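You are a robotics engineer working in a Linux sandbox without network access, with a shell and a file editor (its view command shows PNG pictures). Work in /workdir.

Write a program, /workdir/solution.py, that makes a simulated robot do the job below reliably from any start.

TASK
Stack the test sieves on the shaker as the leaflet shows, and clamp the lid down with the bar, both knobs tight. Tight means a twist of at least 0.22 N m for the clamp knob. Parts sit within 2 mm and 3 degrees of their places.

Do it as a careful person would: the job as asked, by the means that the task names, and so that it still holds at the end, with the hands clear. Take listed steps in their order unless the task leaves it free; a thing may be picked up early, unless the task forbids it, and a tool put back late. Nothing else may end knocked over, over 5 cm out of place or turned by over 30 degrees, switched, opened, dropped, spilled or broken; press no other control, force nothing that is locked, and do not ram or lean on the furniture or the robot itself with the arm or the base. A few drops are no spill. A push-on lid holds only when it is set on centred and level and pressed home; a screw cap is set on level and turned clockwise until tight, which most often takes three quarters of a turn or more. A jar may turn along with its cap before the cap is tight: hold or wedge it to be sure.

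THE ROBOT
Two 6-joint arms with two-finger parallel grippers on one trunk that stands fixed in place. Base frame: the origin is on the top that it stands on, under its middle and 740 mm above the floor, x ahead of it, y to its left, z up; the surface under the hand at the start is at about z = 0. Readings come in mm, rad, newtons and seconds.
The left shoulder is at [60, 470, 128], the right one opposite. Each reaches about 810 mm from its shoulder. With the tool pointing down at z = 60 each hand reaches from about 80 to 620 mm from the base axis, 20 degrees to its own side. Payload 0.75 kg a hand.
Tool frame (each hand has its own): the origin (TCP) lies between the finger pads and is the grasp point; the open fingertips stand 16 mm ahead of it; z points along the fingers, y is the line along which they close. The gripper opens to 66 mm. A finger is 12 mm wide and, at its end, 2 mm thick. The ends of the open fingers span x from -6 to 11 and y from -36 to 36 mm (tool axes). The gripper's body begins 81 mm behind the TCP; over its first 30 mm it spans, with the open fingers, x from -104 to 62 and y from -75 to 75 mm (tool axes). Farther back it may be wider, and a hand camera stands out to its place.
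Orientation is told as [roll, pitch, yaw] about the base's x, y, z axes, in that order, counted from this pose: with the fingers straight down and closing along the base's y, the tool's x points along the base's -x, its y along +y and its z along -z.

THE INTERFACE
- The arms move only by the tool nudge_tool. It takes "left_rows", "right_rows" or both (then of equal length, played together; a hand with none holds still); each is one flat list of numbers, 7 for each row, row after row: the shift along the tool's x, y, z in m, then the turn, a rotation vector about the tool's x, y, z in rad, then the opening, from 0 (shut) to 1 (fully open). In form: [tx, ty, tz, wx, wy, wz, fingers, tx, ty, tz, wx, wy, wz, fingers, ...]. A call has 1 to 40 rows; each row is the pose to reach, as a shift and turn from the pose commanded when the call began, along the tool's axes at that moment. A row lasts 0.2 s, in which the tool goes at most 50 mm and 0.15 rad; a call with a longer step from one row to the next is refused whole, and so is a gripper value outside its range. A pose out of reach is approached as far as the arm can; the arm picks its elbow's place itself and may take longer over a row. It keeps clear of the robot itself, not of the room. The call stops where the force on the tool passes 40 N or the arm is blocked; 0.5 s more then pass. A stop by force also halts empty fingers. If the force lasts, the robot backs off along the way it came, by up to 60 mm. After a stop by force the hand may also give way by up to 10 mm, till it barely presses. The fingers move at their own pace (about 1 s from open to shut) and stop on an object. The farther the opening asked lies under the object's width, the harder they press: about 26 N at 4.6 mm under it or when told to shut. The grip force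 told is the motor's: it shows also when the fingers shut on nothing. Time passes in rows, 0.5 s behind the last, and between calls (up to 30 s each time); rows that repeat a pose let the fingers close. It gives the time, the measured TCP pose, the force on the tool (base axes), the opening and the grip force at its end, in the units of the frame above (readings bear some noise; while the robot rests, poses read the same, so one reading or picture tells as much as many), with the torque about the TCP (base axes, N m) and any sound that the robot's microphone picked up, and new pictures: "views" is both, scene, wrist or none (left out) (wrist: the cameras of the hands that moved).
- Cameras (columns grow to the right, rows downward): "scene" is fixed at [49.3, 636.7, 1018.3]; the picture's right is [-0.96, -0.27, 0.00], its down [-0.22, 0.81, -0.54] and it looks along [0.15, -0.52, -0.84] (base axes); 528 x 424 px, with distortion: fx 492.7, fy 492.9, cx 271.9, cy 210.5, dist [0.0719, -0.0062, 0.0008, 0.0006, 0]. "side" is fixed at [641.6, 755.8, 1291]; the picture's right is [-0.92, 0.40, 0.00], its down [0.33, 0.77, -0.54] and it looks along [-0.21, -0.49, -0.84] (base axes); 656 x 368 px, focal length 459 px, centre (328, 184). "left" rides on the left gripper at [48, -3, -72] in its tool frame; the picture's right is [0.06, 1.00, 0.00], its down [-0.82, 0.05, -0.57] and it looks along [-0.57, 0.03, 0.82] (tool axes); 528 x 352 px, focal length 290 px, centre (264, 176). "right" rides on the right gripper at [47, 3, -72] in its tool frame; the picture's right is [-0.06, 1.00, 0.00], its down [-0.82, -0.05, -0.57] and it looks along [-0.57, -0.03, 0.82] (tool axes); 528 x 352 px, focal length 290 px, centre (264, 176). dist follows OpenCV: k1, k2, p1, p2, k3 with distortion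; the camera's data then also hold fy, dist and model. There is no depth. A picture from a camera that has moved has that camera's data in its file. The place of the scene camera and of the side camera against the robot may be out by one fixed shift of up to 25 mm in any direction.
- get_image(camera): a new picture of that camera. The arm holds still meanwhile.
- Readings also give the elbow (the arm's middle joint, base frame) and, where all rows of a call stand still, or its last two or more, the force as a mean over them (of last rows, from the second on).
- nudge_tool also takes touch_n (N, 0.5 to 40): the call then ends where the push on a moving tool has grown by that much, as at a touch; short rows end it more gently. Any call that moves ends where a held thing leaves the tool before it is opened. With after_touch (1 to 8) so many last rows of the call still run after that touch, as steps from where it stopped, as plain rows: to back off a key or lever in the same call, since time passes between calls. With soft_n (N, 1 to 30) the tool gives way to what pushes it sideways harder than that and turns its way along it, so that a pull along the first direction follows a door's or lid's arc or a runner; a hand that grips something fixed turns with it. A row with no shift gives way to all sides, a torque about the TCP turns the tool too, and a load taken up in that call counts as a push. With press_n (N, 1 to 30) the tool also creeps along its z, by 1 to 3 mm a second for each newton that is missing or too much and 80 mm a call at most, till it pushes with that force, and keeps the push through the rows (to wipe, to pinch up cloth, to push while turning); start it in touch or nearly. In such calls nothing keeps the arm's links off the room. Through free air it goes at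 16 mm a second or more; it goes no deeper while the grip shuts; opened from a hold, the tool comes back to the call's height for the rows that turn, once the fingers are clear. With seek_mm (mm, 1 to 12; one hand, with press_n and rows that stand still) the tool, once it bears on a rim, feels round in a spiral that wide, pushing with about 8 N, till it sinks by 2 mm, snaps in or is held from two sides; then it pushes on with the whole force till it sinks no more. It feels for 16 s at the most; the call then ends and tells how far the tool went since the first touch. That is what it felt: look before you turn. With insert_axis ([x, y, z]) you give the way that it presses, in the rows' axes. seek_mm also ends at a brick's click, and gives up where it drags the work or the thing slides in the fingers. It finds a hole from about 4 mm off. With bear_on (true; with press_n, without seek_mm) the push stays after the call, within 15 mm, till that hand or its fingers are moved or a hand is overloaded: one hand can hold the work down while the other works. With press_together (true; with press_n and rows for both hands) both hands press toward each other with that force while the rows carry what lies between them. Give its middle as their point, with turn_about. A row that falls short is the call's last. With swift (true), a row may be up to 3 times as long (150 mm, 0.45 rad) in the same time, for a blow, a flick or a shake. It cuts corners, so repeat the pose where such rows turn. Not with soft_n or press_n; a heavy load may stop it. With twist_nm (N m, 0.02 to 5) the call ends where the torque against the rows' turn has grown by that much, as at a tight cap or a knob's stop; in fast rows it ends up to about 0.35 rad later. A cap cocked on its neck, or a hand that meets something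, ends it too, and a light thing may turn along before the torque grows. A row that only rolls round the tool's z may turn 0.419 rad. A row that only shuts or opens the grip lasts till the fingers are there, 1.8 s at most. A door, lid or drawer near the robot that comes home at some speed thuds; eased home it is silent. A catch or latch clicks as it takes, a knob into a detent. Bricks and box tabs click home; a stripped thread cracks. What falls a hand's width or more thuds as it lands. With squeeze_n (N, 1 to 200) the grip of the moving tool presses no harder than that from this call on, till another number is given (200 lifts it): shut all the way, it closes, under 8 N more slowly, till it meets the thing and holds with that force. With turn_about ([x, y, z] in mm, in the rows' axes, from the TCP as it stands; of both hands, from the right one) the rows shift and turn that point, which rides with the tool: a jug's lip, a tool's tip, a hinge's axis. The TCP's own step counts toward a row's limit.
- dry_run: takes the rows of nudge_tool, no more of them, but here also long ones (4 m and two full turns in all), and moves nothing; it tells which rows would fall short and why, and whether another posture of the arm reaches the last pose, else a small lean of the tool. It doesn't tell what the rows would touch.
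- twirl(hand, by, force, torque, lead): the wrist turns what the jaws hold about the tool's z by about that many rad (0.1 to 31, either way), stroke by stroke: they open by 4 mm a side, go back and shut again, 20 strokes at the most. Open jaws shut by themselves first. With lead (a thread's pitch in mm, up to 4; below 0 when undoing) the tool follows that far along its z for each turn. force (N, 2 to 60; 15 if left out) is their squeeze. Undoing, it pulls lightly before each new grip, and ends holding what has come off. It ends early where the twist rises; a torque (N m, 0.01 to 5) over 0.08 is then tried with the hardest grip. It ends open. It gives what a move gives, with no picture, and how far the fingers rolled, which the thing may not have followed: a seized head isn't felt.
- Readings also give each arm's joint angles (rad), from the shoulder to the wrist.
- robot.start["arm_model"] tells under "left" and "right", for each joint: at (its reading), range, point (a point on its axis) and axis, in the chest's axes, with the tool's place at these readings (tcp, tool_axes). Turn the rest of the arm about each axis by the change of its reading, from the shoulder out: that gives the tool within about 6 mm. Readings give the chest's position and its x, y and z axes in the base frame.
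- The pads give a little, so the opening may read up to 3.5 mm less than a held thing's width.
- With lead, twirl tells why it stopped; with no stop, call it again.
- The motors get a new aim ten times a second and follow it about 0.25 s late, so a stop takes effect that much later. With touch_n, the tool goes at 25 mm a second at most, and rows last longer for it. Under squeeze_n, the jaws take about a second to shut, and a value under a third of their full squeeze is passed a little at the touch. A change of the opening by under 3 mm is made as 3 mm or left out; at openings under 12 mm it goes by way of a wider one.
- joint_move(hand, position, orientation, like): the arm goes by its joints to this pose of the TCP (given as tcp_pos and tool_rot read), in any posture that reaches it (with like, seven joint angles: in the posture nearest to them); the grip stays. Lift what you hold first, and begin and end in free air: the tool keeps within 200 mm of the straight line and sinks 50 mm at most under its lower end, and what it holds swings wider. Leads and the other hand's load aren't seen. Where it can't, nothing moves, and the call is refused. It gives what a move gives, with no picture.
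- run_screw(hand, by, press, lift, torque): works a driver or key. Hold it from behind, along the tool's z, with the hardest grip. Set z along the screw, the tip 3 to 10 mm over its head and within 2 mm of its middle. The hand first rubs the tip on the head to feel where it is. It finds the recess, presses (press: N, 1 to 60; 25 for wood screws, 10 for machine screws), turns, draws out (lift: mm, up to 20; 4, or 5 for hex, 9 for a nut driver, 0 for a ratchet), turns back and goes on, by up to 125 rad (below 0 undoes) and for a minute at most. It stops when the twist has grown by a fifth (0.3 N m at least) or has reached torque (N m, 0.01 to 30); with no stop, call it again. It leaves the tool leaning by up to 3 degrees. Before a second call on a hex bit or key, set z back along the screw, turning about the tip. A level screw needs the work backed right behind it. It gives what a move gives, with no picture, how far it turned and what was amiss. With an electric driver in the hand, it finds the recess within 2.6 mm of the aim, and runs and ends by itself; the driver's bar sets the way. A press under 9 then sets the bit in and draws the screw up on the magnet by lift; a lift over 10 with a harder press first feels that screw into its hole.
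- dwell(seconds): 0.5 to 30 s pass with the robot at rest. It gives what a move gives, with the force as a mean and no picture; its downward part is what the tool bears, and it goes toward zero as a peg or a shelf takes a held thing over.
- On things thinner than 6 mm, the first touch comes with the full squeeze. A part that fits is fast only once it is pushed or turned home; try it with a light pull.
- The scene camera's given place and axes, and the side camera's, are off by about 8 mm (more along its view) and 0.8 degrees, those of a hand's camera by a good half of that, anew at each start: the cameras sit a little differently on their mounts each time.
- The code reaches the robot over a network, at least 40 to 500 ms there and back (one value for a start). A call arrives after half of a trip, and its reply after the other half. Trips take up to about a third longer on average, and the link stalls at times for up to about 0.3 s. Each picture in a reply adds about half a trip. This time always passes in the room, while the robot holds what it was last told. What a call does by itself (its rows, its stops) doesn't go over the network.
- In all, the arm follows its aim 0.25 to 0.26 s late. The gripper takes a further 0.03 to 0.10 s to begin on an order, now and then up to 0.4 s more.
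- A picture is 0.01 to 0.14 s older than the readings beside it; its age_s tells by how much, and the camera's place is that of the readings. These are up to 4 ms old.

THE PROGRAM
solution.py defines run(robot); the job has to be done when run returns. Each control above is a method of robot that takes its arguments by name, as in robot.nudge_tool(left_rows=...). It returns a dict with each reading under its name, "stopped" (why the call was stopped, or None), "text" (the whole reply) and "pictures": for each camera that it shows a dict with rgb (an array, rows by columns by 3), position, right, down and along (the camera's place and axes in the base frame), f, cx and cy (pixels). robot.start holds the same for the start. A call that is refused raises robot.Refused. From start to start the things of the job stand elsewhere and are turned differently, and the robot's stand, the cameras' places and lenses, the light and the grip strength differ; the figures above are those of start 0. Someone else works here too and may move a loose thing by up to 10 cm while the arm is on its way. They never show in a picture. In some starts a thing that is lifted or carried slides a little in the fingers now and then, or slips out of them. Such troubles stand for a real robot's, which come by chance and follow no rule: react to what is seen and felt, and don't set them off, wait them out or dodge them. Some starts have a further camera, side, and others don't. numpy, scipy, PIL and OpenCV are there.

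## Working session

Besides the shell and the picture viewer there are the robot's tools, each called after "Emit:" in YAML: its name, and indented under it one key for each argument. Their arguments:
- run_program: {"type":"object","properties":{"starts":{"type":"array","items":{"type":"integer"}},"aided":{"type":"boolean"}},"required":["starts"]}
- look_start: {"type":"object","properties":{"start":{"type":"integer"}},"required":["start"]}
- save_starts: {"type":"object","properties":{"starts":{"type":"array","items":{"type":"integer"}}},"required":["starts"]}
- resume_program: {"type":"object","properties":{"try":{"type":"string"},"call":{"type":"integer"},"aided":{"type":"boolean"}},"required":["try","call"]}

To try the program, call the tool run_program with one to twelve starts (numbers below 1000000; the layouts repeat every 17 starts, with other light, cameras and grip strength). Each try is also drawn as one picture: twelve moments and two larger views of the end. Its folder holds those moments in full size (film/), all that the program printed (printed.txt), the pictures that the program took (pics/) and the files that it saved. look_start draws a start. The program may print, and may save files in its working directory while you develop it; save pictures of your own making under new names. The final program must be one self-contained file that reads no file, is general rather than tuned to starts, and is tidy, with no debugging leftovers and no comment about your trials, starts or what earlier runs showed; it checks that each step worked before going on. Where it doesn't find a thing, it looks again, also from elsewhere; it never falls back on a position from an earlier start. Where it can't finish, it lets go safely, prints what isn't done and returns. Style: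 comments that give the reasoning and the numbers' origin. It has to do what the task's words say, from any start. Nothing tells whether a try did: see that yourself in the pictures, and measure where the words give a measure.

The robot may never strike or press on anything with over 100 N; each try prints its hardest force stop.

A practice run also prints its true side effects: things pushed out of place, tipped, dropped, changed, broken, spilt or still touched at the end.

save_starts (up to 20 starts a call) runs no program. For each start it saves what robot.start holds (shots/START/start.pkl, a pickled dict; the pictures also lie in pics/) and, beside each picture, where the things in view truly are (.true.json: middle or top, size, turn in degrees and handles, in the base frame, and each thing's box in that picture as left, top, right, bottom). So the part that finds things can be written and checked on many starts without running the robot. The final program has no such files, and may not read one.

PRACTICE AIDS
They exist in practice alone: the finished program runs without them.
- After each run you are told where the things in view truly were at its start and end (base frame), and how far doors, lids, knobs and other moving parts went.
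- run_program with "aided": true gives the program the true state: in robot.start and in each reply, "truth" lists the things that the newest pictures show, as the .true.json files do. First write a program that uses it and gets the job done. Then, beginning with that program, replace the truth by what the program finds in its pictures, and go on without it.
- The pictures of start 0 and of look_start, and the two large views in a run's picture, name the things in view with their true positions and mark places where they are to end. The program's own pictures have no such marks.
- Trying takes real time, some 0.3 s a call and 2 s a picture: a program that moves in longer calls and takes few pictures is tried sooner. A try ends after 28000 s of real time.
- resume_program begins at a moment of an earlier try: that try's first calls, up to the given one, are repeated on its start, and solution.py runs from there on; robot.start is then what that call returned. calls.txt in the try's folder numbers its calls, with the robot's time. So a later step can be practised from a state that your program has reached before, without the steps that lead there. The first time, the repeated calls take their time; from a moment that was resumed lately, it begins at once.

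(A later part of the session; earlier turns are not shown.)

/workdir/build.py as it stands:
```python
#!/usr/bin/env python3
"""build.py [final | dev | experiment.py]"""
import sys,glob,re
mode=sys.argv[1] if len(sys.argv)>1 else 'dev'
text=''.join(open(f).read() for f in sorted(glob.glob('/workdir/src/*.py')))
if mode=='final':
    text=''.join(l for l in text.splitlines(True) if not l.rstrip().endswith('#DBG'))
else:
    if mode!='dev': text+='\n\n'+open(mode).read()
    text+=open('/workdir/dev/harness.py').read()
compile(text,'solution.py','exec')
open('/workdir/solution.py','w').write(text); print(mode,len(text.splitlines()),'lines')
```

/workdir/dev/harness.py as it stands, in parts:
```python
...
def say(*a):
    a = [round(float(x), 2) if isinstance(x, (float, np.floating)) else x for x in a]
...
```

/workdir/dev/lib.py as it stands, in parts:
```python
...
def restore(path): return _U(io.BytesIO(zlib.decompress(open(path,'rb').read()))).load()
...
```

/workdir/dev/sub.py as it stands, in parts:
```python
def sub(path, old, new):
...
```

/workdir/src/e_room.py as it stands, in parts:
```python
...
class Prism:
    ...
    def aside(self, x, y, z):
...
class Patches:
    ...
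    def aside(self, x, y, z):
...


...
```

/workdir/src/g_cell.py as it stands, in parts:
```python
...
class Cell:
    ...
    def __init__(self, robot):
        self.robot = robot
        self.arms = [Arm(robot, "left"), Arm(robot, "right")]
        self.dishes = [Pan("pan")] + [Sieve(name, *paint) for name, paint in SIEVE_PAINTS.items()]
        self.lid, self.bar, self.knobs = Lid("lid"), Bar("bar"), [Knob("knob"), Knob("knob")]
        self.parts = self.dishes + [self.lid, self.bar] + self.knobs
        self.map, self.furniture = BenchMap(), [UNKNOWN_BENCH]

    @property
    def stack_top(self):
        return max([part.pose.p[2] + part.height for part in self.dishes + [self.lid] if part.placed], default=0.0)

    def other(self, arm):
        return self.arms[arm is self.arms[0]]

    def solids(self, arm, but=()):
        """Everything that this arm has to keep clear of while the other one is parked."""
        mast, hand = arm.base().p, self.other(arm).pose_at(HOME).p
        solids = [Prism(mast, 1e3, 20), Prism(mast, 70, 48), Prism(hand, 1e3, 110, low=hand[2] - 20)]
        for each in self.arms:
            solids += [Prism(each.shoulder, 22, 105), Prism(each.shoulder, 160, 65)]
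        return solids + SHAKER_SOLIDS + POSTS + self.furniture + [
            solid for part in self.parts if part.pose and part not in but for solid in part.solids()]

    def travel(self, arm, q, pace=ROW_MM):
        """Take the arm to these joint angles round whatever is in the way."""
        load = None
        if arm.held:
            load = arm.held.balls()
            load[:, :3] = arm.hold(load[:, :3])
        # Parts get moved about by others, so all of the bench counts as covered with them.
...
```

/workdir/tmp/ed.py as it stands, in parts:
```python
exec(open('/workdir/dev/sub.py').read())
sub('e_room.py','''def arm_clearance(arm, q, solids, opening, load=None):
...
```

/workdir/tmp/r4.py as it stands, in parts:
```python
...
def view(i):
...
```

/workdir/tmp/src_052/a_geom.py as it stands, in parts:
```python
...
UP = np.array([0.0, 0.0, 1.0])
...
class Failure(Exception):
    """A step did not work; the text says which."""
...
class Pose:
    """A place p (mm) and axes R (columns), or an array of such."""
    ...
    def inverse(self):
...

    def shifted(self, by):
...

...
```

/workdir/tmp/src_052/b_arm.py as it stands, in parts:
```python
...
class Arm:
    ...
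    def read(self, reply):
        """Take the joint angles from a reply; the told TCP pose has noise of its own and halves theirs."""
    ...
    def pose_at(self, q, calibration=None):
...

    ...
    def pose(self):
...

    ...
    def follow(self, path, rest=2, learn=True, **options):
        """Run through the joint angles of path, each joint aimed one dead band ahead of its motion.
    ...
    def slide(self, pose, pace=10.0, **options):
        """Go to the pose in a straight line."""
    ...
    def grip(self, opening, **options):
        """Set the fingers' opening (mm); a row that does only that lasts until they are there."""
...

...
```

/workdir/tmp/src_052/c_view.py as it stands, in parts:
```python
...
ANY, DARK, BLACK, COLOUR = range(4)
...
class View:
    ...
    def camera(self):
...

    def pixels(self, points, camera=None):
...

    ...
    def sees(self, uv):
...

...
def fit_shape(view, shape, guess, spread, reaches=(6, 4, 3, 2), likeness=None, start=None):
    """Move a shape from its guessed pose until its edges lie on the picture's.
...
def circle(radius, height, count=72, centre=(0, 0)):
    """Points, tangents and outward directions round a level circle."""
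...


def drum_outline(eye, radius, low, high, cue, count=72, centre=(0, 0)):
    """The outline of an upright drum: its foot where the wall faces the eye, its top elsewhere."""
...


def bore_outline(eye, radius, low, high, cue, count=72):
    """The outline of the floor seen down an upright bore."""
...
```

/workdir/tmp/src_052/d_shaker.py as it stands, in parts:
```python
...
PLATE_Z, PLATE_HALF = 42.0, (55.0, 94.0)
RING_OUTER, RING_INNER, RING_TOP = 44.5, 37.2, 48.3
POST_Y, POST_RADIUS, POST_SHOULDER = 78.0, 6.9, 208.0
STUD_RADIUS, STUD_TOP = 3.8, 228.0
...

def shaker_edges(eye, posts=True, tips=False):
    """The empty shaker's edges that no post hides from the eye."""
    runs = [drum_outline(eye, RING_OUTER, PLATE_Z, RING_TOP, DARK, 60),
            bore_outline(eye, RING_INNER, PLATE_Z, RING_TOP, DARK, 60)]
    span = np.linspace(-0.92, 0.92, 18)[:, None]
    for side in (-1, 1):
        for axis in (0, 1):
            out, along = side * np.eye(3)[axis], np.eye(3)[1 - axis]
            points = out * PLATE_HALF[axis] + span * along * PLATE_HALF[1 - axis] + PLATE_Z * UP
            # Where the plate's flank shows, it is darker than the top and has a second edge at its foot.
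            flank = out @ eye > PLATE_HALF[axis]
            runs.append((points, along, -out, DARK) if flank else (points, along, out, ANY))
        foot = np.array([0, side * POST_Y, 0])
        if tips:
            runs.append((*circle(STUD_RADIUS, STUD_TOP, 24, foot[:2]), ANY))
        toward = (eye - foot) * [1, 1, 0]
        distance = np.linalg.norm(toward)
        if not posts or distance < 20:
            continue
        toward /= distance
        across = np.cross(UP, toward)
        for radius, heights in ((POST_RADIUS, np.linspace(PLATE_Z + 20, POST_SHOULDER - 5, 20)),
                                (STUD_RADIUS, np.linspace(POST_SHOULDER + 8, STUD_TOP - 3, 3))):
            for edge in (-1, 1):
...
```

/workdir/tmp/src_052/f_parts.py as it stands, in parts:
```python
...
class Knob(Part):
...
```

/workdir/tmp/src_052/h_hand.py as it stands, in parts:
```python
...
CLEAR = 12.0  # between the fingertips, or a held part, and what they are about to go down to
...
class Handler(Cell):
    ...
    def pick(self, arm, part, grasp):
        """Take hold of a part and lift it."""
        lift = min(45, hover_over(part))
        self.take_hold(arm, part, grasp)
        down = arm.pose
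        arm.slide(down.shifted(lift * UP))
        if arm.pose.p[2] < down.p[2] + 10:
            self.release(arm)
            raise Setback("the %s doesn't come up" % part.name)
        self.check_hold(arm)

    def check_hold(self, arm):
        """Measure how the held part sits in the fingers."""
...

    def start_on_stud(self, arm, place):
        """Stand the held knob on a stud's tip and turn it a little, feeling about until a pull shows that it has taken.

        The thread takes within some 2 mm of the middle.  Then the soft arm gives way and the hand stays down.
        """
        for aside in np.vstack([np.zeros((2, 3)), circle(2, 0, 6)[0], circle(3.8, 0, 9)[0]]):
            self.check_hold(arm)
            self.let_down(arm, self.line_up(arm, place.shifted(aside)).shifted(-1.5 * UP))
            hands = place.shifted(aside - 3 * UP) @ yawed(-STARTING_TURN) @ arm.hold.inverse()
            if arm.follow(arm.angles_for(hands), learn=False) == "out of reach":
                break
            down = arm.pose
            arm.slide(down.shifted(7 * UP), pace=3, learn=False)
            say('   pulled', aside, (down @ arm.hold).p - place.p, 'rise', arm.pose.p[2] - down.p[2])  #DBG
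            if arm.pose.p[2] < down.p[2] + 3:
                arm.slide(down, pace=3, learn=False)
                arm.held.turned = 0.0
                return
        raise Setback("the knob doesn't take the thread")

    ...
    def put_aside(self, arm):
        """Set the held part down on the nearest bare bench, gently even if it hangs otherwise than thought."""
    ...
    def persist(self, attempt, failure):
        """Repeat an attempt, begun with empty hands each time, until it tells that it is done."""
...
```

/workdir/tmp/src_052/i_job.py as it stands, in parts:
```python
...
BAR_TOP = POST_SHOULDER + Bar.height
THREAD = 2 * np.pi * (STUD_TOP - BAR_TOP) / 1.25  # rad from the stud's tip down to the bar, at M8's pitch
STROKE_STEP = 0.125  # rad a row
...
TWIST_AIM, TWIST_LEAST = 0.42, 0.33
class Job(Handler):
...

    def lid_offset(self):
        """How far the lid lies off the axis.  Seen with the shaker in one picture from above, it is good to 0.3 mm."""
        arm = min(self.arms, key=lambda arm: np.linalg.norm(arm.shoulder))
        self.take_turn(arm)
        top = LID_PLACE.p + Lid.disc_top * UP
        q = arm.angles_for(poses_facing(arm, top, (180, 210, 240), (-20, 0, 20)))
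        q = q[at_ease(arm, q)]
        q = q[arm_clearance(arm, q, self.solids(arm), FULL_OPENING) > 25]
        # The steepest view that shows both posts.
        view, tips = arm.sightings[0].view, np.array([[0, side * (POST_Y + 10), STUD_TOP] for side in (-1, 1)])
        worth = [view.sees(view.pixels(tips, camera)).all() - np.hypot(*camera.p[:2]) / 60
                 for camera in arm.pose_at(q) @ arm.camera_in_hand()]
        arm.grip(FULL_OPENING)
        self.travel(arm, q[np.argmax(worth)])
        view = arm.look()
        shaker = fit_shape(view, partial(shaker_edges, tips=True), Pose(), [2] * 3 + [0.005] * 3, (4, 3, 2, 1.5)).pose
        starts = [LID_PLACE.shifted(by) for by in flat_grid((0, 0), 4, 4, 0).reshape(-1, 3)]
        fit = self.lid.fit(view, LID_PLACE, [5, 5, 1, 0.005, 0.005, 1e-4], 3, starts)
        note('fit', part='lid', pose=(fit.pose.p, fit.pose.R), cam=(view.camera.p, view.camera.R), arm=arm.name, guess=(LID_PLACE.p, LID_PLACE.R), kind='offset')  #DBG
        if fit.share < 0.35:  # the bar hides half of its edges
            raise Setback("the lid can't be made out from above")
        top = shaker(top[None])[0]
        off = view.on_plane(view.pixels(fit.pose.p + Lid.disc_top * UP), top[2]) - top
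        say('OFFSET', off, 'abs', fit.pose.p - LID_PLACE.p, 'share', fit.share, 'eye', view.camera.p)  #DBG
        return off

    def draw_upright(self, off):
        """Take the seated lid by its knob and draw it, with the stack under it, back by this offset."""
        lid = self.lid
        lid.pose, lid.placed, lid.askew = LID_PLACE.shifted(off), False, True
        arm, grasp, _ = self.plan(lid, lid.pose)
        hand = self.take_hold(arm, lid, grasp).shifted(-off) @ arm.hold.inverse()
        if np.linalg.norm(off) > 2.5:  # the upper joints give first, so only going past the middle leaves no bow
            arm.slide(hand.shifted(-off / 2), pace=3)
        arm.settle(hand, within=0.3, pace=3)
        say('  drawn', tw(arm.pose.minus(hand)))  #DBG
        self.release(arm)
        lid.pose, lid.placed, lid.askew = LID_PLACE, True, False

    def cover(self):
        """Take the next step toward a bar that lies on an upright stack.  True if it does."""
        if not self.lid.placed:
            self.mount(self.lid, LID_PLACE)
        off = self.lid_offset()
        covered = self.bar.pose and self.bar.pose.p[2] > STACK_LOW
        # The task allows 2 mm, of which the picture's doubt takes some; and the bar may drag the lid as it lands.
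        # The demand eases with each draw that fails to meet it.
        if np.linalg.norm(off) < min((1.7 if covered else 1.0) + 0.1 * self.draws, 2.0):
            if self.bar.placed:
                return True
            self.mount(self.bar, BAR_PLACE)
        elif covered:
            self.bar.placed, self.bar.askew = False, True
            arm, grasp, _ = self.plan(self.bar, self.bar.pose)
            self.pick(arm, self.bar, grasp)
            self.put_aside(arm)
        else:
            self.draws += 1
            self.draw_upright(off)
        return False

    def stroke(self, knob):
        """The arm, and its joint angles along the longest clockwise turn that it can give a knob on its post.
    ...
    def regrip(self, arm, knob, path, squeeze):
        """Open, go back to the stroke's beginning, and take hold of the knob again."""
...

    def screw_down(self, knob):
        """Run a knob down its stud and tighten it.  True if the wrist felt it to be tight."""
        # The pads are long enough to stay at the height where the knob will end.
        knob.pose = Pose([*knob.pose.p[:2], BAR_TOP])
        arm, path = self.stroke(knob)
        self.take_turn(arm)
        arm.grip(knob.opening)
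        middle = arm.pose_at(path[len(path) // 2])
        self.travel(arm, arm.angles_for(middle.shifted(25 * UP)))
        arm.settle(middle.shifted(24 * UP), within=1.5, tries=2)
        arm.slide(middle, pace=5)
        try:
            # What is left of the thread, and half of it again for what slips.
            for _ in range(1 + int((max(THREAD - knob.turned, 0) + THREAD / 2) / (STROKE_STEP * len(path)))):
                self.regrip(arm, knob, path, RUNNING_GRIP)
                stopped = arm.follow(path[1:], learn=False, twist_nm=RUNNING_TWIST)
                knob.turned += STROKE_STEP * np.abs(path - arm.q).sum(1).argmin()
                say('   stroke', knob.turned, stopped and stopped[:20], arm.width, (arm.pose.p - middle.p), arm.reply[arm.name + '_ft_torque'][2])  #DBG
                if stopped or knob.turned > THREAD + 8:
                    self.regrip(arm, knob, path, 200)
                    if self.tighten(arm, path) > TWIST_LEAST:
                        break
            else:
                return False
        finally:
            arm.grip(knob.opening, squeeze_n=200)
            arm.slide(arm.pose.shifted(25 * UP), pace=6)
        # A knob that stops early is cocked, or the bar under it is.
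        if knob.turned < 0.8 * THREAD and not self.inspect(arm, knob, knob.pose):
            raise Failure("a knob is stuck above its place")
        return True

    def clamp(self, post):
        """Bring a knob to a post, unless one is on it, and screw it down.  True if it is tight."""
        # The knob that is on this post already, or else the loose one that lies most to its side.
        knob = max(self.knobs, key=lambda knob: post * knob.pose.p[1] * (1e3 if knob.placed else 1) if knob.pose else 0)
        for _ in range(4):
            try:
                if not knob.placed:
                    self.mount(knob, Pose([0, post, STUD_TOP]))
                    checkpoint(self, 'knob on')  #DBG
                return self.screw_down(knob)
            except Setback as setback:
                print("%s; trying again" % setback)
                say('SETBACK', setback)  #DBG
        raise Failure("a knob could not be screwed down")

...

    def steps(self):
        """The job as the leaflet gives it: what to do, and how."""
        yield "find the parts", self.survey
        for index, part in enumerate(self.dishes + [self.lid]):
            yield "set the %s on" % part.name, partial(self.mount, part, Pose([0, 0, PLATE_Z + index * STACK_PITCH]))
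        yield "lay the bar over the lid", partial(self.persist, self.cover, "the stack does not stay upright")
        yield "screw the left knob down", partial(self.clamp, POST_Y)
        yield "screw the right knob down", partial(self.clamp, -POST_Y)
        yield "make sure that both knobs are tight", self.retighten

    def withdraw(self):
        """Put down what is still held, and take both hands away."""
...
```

```bash
cd /workdir && python - <<'EOF'
exec(open('/workdir/dev/sub.py').read())
sub('d_shaker.py','''def shaker_edges(eye, posts=True, tips=False):
    """The empty shaker's edges that no post hides from the eye."""
''','''def shaker_edges(eye, posts=True, more=()):
    """The empty shaker's edges, and any more runs of edges, as far as no post hides them from the eye."""
''')
sub('d_shaker.py','''            bore_outline(eye, RING_INNER, PLATE_Z, RING_TOP, DARK, 60)]
''','''            bore_outline(eye, RING_INNER, PLATE_Z, RING_TOP, DARK, 60), *more]
''')
sub('d_shaker.py','''        if tips:
            runs.append((*circle(STUD_RADIUS, STUD_TOP, 24, foot[:2]), ANY))
''','')
sub('i_job.py','''    def lid_offset(self):
''','''    @property
    def clamped(self):
        return all(knob.placed for knob in self.knobs)

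    def post_tops(self, eye):
        """Runs of edges that mark the posts' upper ends: the knobs' or, until those are on, the studs'."""
        for centre in ((0, -POST_Y), (0, POST_Y)):
            if self.clamped:
                yield drum_outline(eye, Knob.radius, BAR_TOP + Knob.boss, BAR_TOP + Knob.height, DARK, 60, centre)
                yield (*circle(Knob.bore, BAR_TOP + Knob.height, 24, centre), ANY)
            else:
                yield (*circle(STUD_RADIUS, STUD_TOP, 24, centre), ANY)

    def lid_offset(self):
''')
sub('i_job.py','''        view, tips = arm.sightings[0].view, np.array([[0, side * (POST_Y + 10), STUD_TOP] for side in (-1, 1)])
        worth = [view.sees(view.pixels(tips, camera)).all() - np.hypot(*camera.p[:2]) / 60
''','''        view, tips = arm.sightings[0].view, np.array([[0, side * (POST_Y + 10), STUD_TOP] for side in (-1, 1)])
        worth = [view.sees(view.pixels(tips + 12 * self.clamped * UP, camera)).all() - np.hypot(*camera.p[:2]) / 60
''')
sub('i_job.py','''        shaker = fit_shape(view, partial(shaker_edges, tips=True), Pose(), [2] * 3 + [0.005] * 3, (4, 3, 2, 1.5)).pose
''','''        shaker = fit_shape(view, lambda eye: shaker_edges(eye, more=self.post_tops(eye)), Pose(),
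                           [2] * 3 + [0.005] * 3, (4, 3, 2, 1.5)).pose
''')
sub('i_job.py','''    def draw_upright(self, off):
''','''    def near_enough(self, off, limit):
        """The task allows 2 mm, and the picture's doubt takes some.  A limit eases with each draw that misses it."""
        return np.linalg.norm(off) < min(limit + 0.1 * self.draws, 2.0)

    def draw_upright(self, off):
''')
sub('i_job.py','''        # The task allows 2 mm, of which the picture's doubt takes some; and the bar may drag the lid as it lands.
        # The demand eases with each draw that fails to meet it.
        if np.linalg.norm(off) < min((1.7 if covered else 1.0) + 0.1 * self.draws, 2.0):
''','''        if self.near_enough(off, 1.5 if covered else 1.0):  # the bar may drag the lid as it lands
''')
sub('i_job.py','''    def screw_down(self, knob):
        """Run a knob down its stud and tighten it.  True if the wrist felt it to be tight."""
        # The pads''','''    def straddle(self, knob):
        """Lower open fingers round a knob on its post.  Returns the arm and its stroke."""
        # The pads''')
sub('i_job.py','''        arm.slide(middle, pace=5)
        try:
''','''        arm.slide(middle, pace=5)
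        return arm, path

    def unhand(self, arm, knob):
        arm.grip(knob.opening, squeeze_n=200)
        arm.slide(arm.pose.shifted(25 * UP), pace=6)

    def screw_down(self, knob):
        """Run a knob down its stud and tighten it.  True if the wrist felt it to be tight."""
        arm, path = self.straddle(knob)
        try:
''')
sub('i_job.py','''                say('   stroke', knob.turned, stopped and stopped[:20], arm.width, (arm.pose.p - middle.p), arm.reply[arm.name + '_ft_torque'][2])  #DBG
''','''                say('   stroke', knob.turned, stopped and stopped[:20], arm.width, (arm.pose.p - arm.pose_at(path[-1]).p), arm.reply[arm.name + '_ft_torque'][2])  #DBG
''')
sub('i_job.py','''        finally:
            arm.grip(knob.opening, squeeze_n=200)
            arm.slide(arm.pose.shifted(25 * UP), pace=6)
        # A knob''','''        finally:
            self.unhand(arm, knob)
        # A knob''')
sub('i_job.py','''    def clamp(self, post):
''','''    def unscrew(self, knob):
        """Run a knob up its stud until a pull brings it away, and put it aside."""
        arm, path = self.straddle(knob)
        try:
            for _ in range(int(2 * THREAD / (STROKE_STEP * len(path)))):
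                self.regrip(arm, knob, path[::-1], 200)
                arm.follow(path[-2::-1], learn=False, twist_nm=2 * TWIST_AIM)
                hold = arm.pose.inverse() @ Pose([*knob.pose.p[:2], STUD_TOP])
                if self.comes_up(arm):
                    arm.held, arm.hold, knob.pose, knob.placed = knob, hold, None, False
                    break
            else:
                raise Failure("a knob doesn't come off its stud")
        finally:
            if not arm.held:
                self.unhand(arm, knob)
        arm.slide(arm.pose.shifted(CLEAR * UP), pace=4)
        self.check_hold(arm)
        self.put_aside(arm)

    def clamp(self, post):
''')
sub('i_job.py','''    def steps(self):
''','''    def closing_steps(self):
        yield "lay the bar over the lid", partial(self.persist, self.cover, "the stack does not stay upright")
        yield "screw the left knob down", partial(self.clamp, POST_Y)
        yield "screw the right knob down", partial(self.clamp, -POST_Y)
        yield "make sure that both knobs are tight", self.retighten

    def secure(self):
        """True if the clamped lid is in its place.  If it has been pushed off it, the clamp is undone and made anew."""
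        if self.clamped and self.near_enough(self.lid_offset(), 1.8):
            return True
        for knob in self.knobs:
            if knob.placed:
                self.unscrew(knob)
        for _, step in self.closing_steps():
            step()
        return False

    def steps(self):
''')
sub('i_job.py','''STACK_PITCH]))
        yield "lay the bar over the lid", partial(self.persist, self.cover, "the stack does not stay upright")
        yield "screw the left knob down", partial(self.clamp, POST_Y)
        yield "screw the right knob down", partial(self.clamp, -POST_Y)
        yield "make sure that both knobs are tight", self.retighten
''','''STACK_PITCH]))
        yield from self.closing_steps()
        yield "check the clamped lid's place", partial(self.persist, self.secure, "the lid does not stay in its place")
''')
sub('h_hand.py','''            down = arm.pose
            arm.slide(down.shifted(7 * UP), pace=3, learn=False)
            say('   pulled', aside, (down @ arm.hold).p - place.p, 'rise', arm.pose.p[2] - down.p[2])  #DBG
            if arm.pose.p[2] < down.p[2] + 3:
                arm.slide(down, pace=3, learn=False)
                arm.held.turned = 0.0
''','''            say('   start', aside, (arm.pose @ arm.hold).p - place.p)  #DBG
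            if not self.comes_up(arm):
                arm.held.turned = 0.0
''')
sub('h_hand.py','''    def start_on_stud(self, arm, place):
''','''    def comes_up(self, arm):
        """Pull lightly at the knob in the fingers.  If the thread holds it, the soft arm gives, and is eased again."""
        down = arm.pose
        arm.slide(down.shifted(7 * UP), pace=3, learn=False)
        say('   pulled: rise', arm.pose.p[2] - down.p[2])  #DBG
        if arm.pose.p[2] > down.p[2] + 3:
            return True
        arm.slide(down, pace=3, learn=False)
        return False

    def start_on_stud(self, arm, place):
''')
sub('h_hand.py','''        The thread takes within some 2 mm of the middle.  Then the soft arm gives way and the hand stays down.
''','''        The thread takes within some 2 mm of the middle.
''')
EOF
cat > dev/e17.py <<'EOF'
def run(robot):
    job = restore('/workdir/runs/051_start80/ckpt_634.z'); JOB.append(job)
    for a in job.arms: a.read(robot.start)
    job.persist(job.secure, 'no')
    job.withdraw()
EOF
./build.py dev/e17.py; grep -v "share.*iv" runs/051_start80/say.txt | tail -n 8 | cut -c1-200
```

```text
dev/e17.py 2338 lines
[606]    twists [0.   0.5  0.58]
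[608] STROKE right 43 tilt 0.0 [ 0.97  0.54  0.72  0.04  1.89 -2.6 ] [0.97 0.54 0.72 0.04 1.89 2.65]
[610]    route 18 [[-28, -495, 327], [24, -123, 290], [0, -78, 270]]
[619]    !! nudge_tool stopped in row 2 (right hand): the torque grew by the amount asked; the commanded pose is now the measured one []
[619]    stroke 37.38 stopped in row 2 (ri 35.0 [ 3.69  1.69 -0.84] -0.35
[632]    twists [0.   0.45 0.38 0.42 0.48]
[634] checkpoint make sure that both knobs are tight 634
[635] cpu 45.27 time 1574.1
```

Emit:
resume_program:
  try: "051_start80"
  call: 634

```text
start 80: the program ran to its end; ended at 3099 s after 560 calls; force stops 1, the hardest at 41 N; side effects: none; picture: runs/052_start80/film.png
truly, at the start (base frame, mm): sieve pan middle [255.0, -211.0, 14.0], turned 5.0 degrees; test sieve middle [188.0, 159.0, 14.0], turned -146.0 degrees; test sieve middle [190.0, -334.0, 14.0], turned -85.0 degrees; test sieve middle [466.0, 416.0, 14.0], turned 169.0 degrees; test sieve middle [139.0, -14.0, 14.0], turned -27.0 degrees; test sieve middle [263.0, 473.0, 14.0], turned 63.0 degrees; test sieve middle [293.0, 328.0, 14.0], turned 174.0 degrees; sieve lid middle [298.0, -401.0, 13.0], turned -171.0 degrees; clamp bar middle [483.0, -245.0, 20.0], turned -98.0 degrees; clamp knob middle [402.0, 295.0, 10.0], turned -135.0 degrees; clamp knob middle [303.0, 186.0, 10.0], turned -19.0 degrees; bar rest middle [483.0, -245.0, 7.0], turned -98.0 degrees
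truly, at the end (base frame, mm): sieve pan middle [328.0, 19.0, 56.0], turned 145.0 degrees; test sieve middle [328.0, 19.0, 76.0], turned 9.0 degrees; test sieve middle [328.0, 19.0, 96.0], turned 54.0 degrees; test sieve middle [328.0, 19.0, 116.0], turned -98.0 degrees; test sieve middle [328.0, 20.0, 136.0], turned -177.0 degrees; test sieve middle [327.0, 20.0, 156.0], turned 127.0 degrees; test sieve middle [328.0, 21.0, 176.0], turned -12.0 degrees; sieve lid middle [328.0, 20.0, 195.0], turned -2.0 degrees; clamp bar middle [328.0, 21.0, 214.0], turned -90.0 degrees; clamp knob middle [328.0, 98.0, 230.0], turned -153.0 degrees; clamp knob middle [328.0, -58.0, 230.0], turned -83.0 degrees; bar rest middle [483.0, -245.0, 7.0], turned -98.0 degrees; sealed pellet jar middle [658.0, -540.0, 63.0], turned -85.0 degrees
```

```bash
cd /workdir && grep -v "share.*iv" runs/052_start80/say.txt | cut -c1-190 | grep -v "stroke \|!! nudge_tool stopped in row .*torque" | head -150; cat runs/052_start80/printed.txt
```

```text
[5] OFFSET [ 0.88 -2.78  0.  ] abs [ 1.38 -3.01 -1.23] share 0.45 eye [ 10.89   1.64 373.75]
[5] STROKE left 43 tilt 0.0 [0.92 0.36 1.02 0.06 1.77 2.6 ] [ 0.92  0.36  1.02  0.06  1.77 -2.65]
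[16]    pulled: rise 0.17
[25]    pulled: rise 0.27
[34]    pulled: rise 0.11
[43]    pulled: rise 0.25
[53]    pulled: rise 0.15
[62]    pulled: rise 0.12
[71]    pulled: rise -0.03
[80]    pulled: rise 4.84
[82]   hold  [56. 56.] w 33.7 [-0.51  0.16 -0.35 -0.01  0.31 -0.05] share 0.81
[82]   bring 10.11 [ 1.18  0.33  1.86  0.06  0.95 -1.51]
[82]    route 18 [[1, 76, 261], [-30, 71, 266], [-66, 46, 252], [-131, 38, 106], [-137, 72, 72], [-125, 75, 34]]
[88]     over [-0.24  0.35 10.01  0.05 -0.01 -0.1 ]
[89]     down [-0.13  0.14  0.38 -0.16 -0.09 -0.09]
[92]   inspect knob [ 0.57 -0.04  0.11  0.01 -0.78 -0.  ] share 0.89 scores 77.74 76.21
[92] STROKE right 43 tilt 0.0 [ 0.97  0.54  0.72  0.04  1.89 -2.6 ] [0.97 0.54 0.72 0.04 1.89 2.65]
[92]    route 18 [[-124, 75, 62], [-90, 132, 177], [-27, 453, 327]]
[95]    route 18 [[-23, -497, 327], [24, -123, 290], [0, -78, 270]]
[106]    pulled: rise 0.26
[116]    pulled: rise 0.15
[126]    pulled: rise 0.3
[136]    pulled: rise 0.17
[146]    pulled: rise 0.27
[155]    pulled: rise 0.07
[164]    pulled: rise 0.15
[173]    pulled: rise 4.01
[175]   hold  [50. 50.] w 33.7 [-0.18  0.28 -0.33 -0.06  0.22 -0.08] share 0.8
[175]   bring 8.16 [ 1.21  0.44  1.68  0.05  1.03 -1.48]
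[175]    route 18 [[1, -78, 260], [-31, -79, 271], [-118, -21, 150], [-114, -77, 60], [-125, -75, 33]]
[182]     over [ 0.09  0.25  9.78  0.08 -0.15 -0.2 ]
[183]     down [-0.71 -0.77 -2.27 -0.08  0.06  0.08]
[186]   inspect knob [-0.81 -0.67  0.51 -0.19 -0.11  0.  ] share 0.91 scores 77.67 77.51
[186]    route 18 [[-125, -76, 58], [-81, -169, 191], [-28, -493, 326]]
[191] OFFSET [ 0.74 -2.85  0.  ] abs [ 1.03 -2.93 -0.53] share 0.47 eye [ 10.22   5.31 378.69]
[191] PLAN bar 22.1 22.1 left tilt 10 to [  0.   0. 208.]
[192]    route 18 [[-9, 1, 302], [-7, 9, 285], [0, 4, 250]]
[195]   pick bar [ 0.91  2.43 -1.14 -0.2   0.4  -0.2 ] [  0.91   2.43 206.86]
[196]    at [ 0.13 -0.36 -2.61  0.23 -0.01  0.08]
[197]   pick bar [-0.29 -0.26  0.95 -0.09  0.03  0.01] [  0.61   2.17 207.81]
[198]    at [-0.61 -0.16  1.5  -0.25 -0.03 -0.17]
[199]    width 29.4 30.4
[201]   hold  [59. 60.] w 29.4 [-0.23  0.03 -0.3   0.    0.13 -0.02] share 1.0
[201]   bring 7.63 [0.75 0.81 1.01 0.19 1.2  2.3 ]
[201]    route 18 [[1, 6, 249], [-1, 22, 274], [65, 65, 250], [131, 42, 72], [125, 29, 50]]
[208]     over [-0.07  0.43 24.6   0.05 -0.05  0.13]
[209]     down [ 0.85 -0.63  4.19 -0.17 -0.38 -0.15]
[212]   inspect bar [ 0.77  0.    5.9   2.35  5.36 -0.09] share 0.88 scores 77.73 35.92
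[213]    route 18 [[126, 26, 70], [137, 61, 211], [-8, 0, 295]]
[217] OFFSET [ 0.5  -3.19  0.  ] abs [ 0.8  -3.15 -1.09] share 0.9 eye [ 10.31   3.32 372.62]
[217] PLAN lid 22.17 22.17 left tilt 10 to [  0.5   -3.19 182.  ]
[220]   pick lid [-0.62  0.95 -1.24  0.6   1.11 -0.  ] [ -0.12  -2.24 180.76]
[221]    at [ 0.86 -0.22 -1.16  0.22  0.05  0.02]
[222]   pick lid [-0.04  0.08 -0.14  0.01  0.14 -0.  ] [ -0.16  -2.15 180.62]
[223]    at [ 0.25  0.17 -1.2   0.07 -0.   -0.12]
[224]    width 22.7 31.0
[231]   drawn [ 0.19 -0.46  0.15 -0.19 -0.13 -0.01]
[236] OFFSET [ 0.09 -0.56  0.  ] abs [ 0.61 -0.39 -0.48] share 0.86 eye [ 11.29   2.43 370.15]
[236] PLAN bar 22.1 22.1 left tilt 10 to [  0.   0. 208.]
[237]    route 18 [[-9, 0, 294], [68, 49, 275], [127, 29, 88]]
[241]   pick bar [ 0.06  0.04 -0.91  0.26 -0.92 -0.09] [125.83  25.05   4.99]
[242]    at [-0.16  0.78  0.24  0.06 -0.02 -0.05]
[243]   pick bar [-0.21 -0.14  1.33 -0.03  1.27  0.06] [125.63  24.91   6.33]
[245]    at [ 0.19  0.85  0.03 -0.04 -0.08  0.06]
[246]    width 29.4 30.8
[248]   hold  [53. 54.] w 29.4 [-0.16 -0.   -0.48 -0.01 -0.   -0.09] share 0.97
[248]   bring 10.11 [0.97 0.48 0.9  0.15 1.61 2.57]
[248]    route 18 [[128, 30, 65], [67, 73, 246], [7, 17, 270], [0, 5, 256]]
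[252]   hold  [55. 54.] w 29.4 [-0.07 -0.03  0.09 -0.01 -0.01 -0.06] share 1.0
[256]     over [ 0.42  0.27 24.98 -0.03 -0.09  0.02]
[257]     down [ 0.07  0.64  6.08 -0.8  -0.56  0.01]
[258]     down [-0.09 -0.87  5.89 -1.02 -0.55 -0.04]
[259]     down [ 0.07  0.31 -2.08 -0.06  0.03  0.11]
[260]     down [-0.2  -0.23  1.06 -0.29 -0.19  0.03]
[261]   hold  [52. 53.] w 29.4 [ 0.23 -0.    0.03  0.   -0.41  0.  ] share 0.92
[261]     ends [1.26 0.93]
[264]   inspect bar [-0.    2.84 -0.52 -0.58  0.71  0.02] share 0.94 scores 89.16 84.38
[268] OFFSET [ 0.32 -0.1   0.  ] abs [ 0.46  0.01 -0.79] share 0.46 eye [  9.99   2.99 375.04]
[268] PLAN knob 24.11 24.11 left tilt 0 to [  0.  78. 228.]
[269]    route 18 [[-10, 1, 304], [-86, -8, 240], [-125, 75, 88]]
[272]   pick knob [ 0.06  0.41 -0.6  -0.   -0.02 -0.  ] [-124.94   75.41   -0.6 ]
[273]    at [ 0.16  0.2   0.43 -0.01 -0.17 -0.2 ]
[274]   pick knob [ 0.04 -0.05  0.3   0.02 -0.01  0.  ] [-124.9    75.36   -0.3 ]
[275]    at [-0.13  0.74 -0.37 -0.04 -0.14 -0.01]
[276]    width 34.2 31.0
[278]   hold  [64. 65.] w 34.2 [-0.33  0.08  0.15 -0.06 -0.32 -0.02] share 0.96
[278]   bring 10.18 [0.92 0.36 1.   0.06 1.78 2.69]
[278]    route 18 [[-125, 76, 67], [-156, 43, 73], [-112, 42, 166], [-30, 69, 273], [0, 78, 267]]
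[283]   hold  [57. 57.] w 34.2 [ 0.15 -0.   -0.19 -0.08  0.08 -0.  ] share 0.82
[289]     over [ 0.33 -0.19  8.21  0.04  0.11  0.21]
[290]     down [-0.03  0.46  1.24 -0.32 -0.18  0.25]
[291]    start [0. 0. 0.] [ 0.23  0.19 -0.33]
[292]    pulled: rise 0.29
[295] checkpoint knob on 295
[295] STROKE left 43 tilt 0.0 [0.92 0.36 1.02 0.06 1.77 2.6 ] [ 0.92  0.36  1.02  0.06  1.77 -2.65]
[380]    twists [0.   0.11 0.12 0.2  0.21 0.26 0.29 0.39 0.37 0.45 0.44]
[382] PLAN knob 22.13 22.13 right tilt 10 to [  0. -78. 228.]
[384]    route 18 [[-28, -493, 328], [-138, -90, 134], [-126, -77, 88]]
[387]   pick knob [ 1.45 -0.15  0.4  -0.06 -0.03 -0.  ] [-125.85  -76.14   -0.15]
[389]    at [-0.43  0.38  0.49  0.01  0.11  0.03]
[390]   pick knob [-0.07  0.16  0.37  0.05  0.02  0.  ] [-125.92  -75.97    0.22]
[391]    at [-0.54 -0.23 -1.37 -0.07  0.05 -0.04]
[392]    width 34.9 30.4
[394]   hold  [45. 46.] w 34.9 [ 0.01 -0.29 -0.21 -0.14 -0.27 -0.07] share 0.87
[394]   bring 10.16 [ 0.99  0.36  1.01 -0.01  1.61 -2.76]
[394]    route 18 [[-126, -79, 66], [-182, -89, 78], [-162, -65, 87], [-33, -64, 270], [-1, -79, 266]]
[400]   hold  [42. 46.] w 34.9 [ 0.11  0.08 -0.29 -0.06  0.58 -0.09] share 0.72
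[402]     over [-0.15 -0.04  9.23 -0.   -0.07  0.01]
[403]     down [ 0.01 -0.17  1.8   0.41 -0.22  0.12]
[404]    start [0. 0. 0.] [0.17 0.07 0.36]
[405]    pulled: rise 0.45
[408] checkpoint knob on 408
[408] STROKE right 43 tilt 0.0 [ 0.97  0.54  0.72  0.04  1.89 -2.6 ] [0.97 0.54 0.72 0.04 1.89 2.65]
[482]    twists [0.   0.23 0.19 0.35 0.36 0.42 0.5 ]
[484] STROKE left 43 tilt 0.0 [0.92 0.36 1.02 0.06 1.77 2.6 ] [ 0.92  0.36  1.02  0.06  1.77 -2.65]
[486]    route 18 [[-32, 454, 328], [31, 245, 326], [0, 78, 270]]
[522]    twists [0.   0.45 0.37 0.31 0.32 0.31 0.28 0.12 0.19 0.22 0.4  0.4  0.51]
[524] STROKE right 43 tilt 0.0 [ 0.97  0.54  0.72  0.04  1.89 -2.6 ] [0.97 0.54 0.72 0.04 1.89 2.65]
[526]    route 18 [[-26, -495, 325], [24, -123, 290], [0, -78, 270]]
[552]    twists [0.   0.02 0.19 0.33 0.35 0.49]
[559] OFFSET [ 0.29 -0.07  0.  ] abs [ 0.32 -0.08 -0.47] share 0.46 eye [  5.27   5.55 383.79]
[560] cpu 15.89 time 3098.6
```

View /workdir/runs/052_start80/film.png

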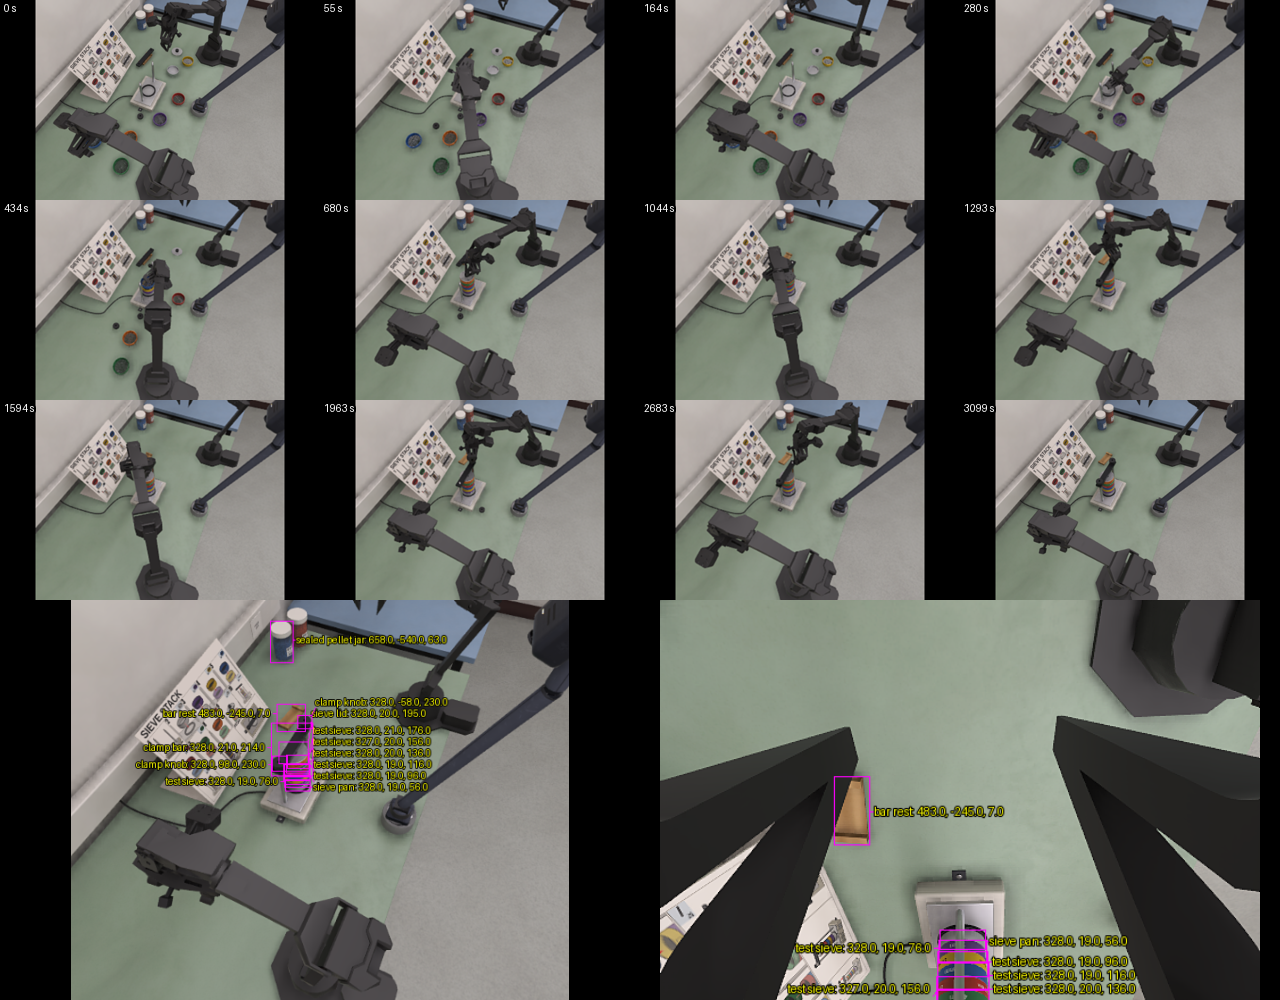

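```bash
cd /workdir && ./build.py dev && cat tmp/sum.py
```

```text
dev 2331 lines
import sys,glob,re,numpy as np
for d in sorted(glob.glob('/workdir/runs/%s_*'%sys.argv[1])):
    t=open(d+'/say.txt').read()
    off=['%.1f'%np.hypot(*map(float,m.split()[:2])) for m in re.findall(r'OFFSET \[(.*?)\]',t)]
    tw=[]
    for m in re.findall(r'twists \[(.*?)\]',t,re.S):
        a=np.array(m.split(),float); tw.append('%.2f'%((a[1:]+a[:-1])/2).max() if len(a)>1 else '-')
    sk=len(re.findall('skirt',t)); pu=len(re.findall('pulled',t)); en=len(re.findall('ends',t))
    odd=[l[:110] for l in t.splitlines() if ('!!' in l and 'torque grew' not in l and 'left the tool' not in l) or ('SETBACK' in l and 'slipped' not in l)]
    print(d[-11:],'off',*off,'| twist',*tw,'| nests',sk,'pulls',pu,'ends',en,'plans',t.count('PLAN'),*['\n    '+o for o in odd])
```

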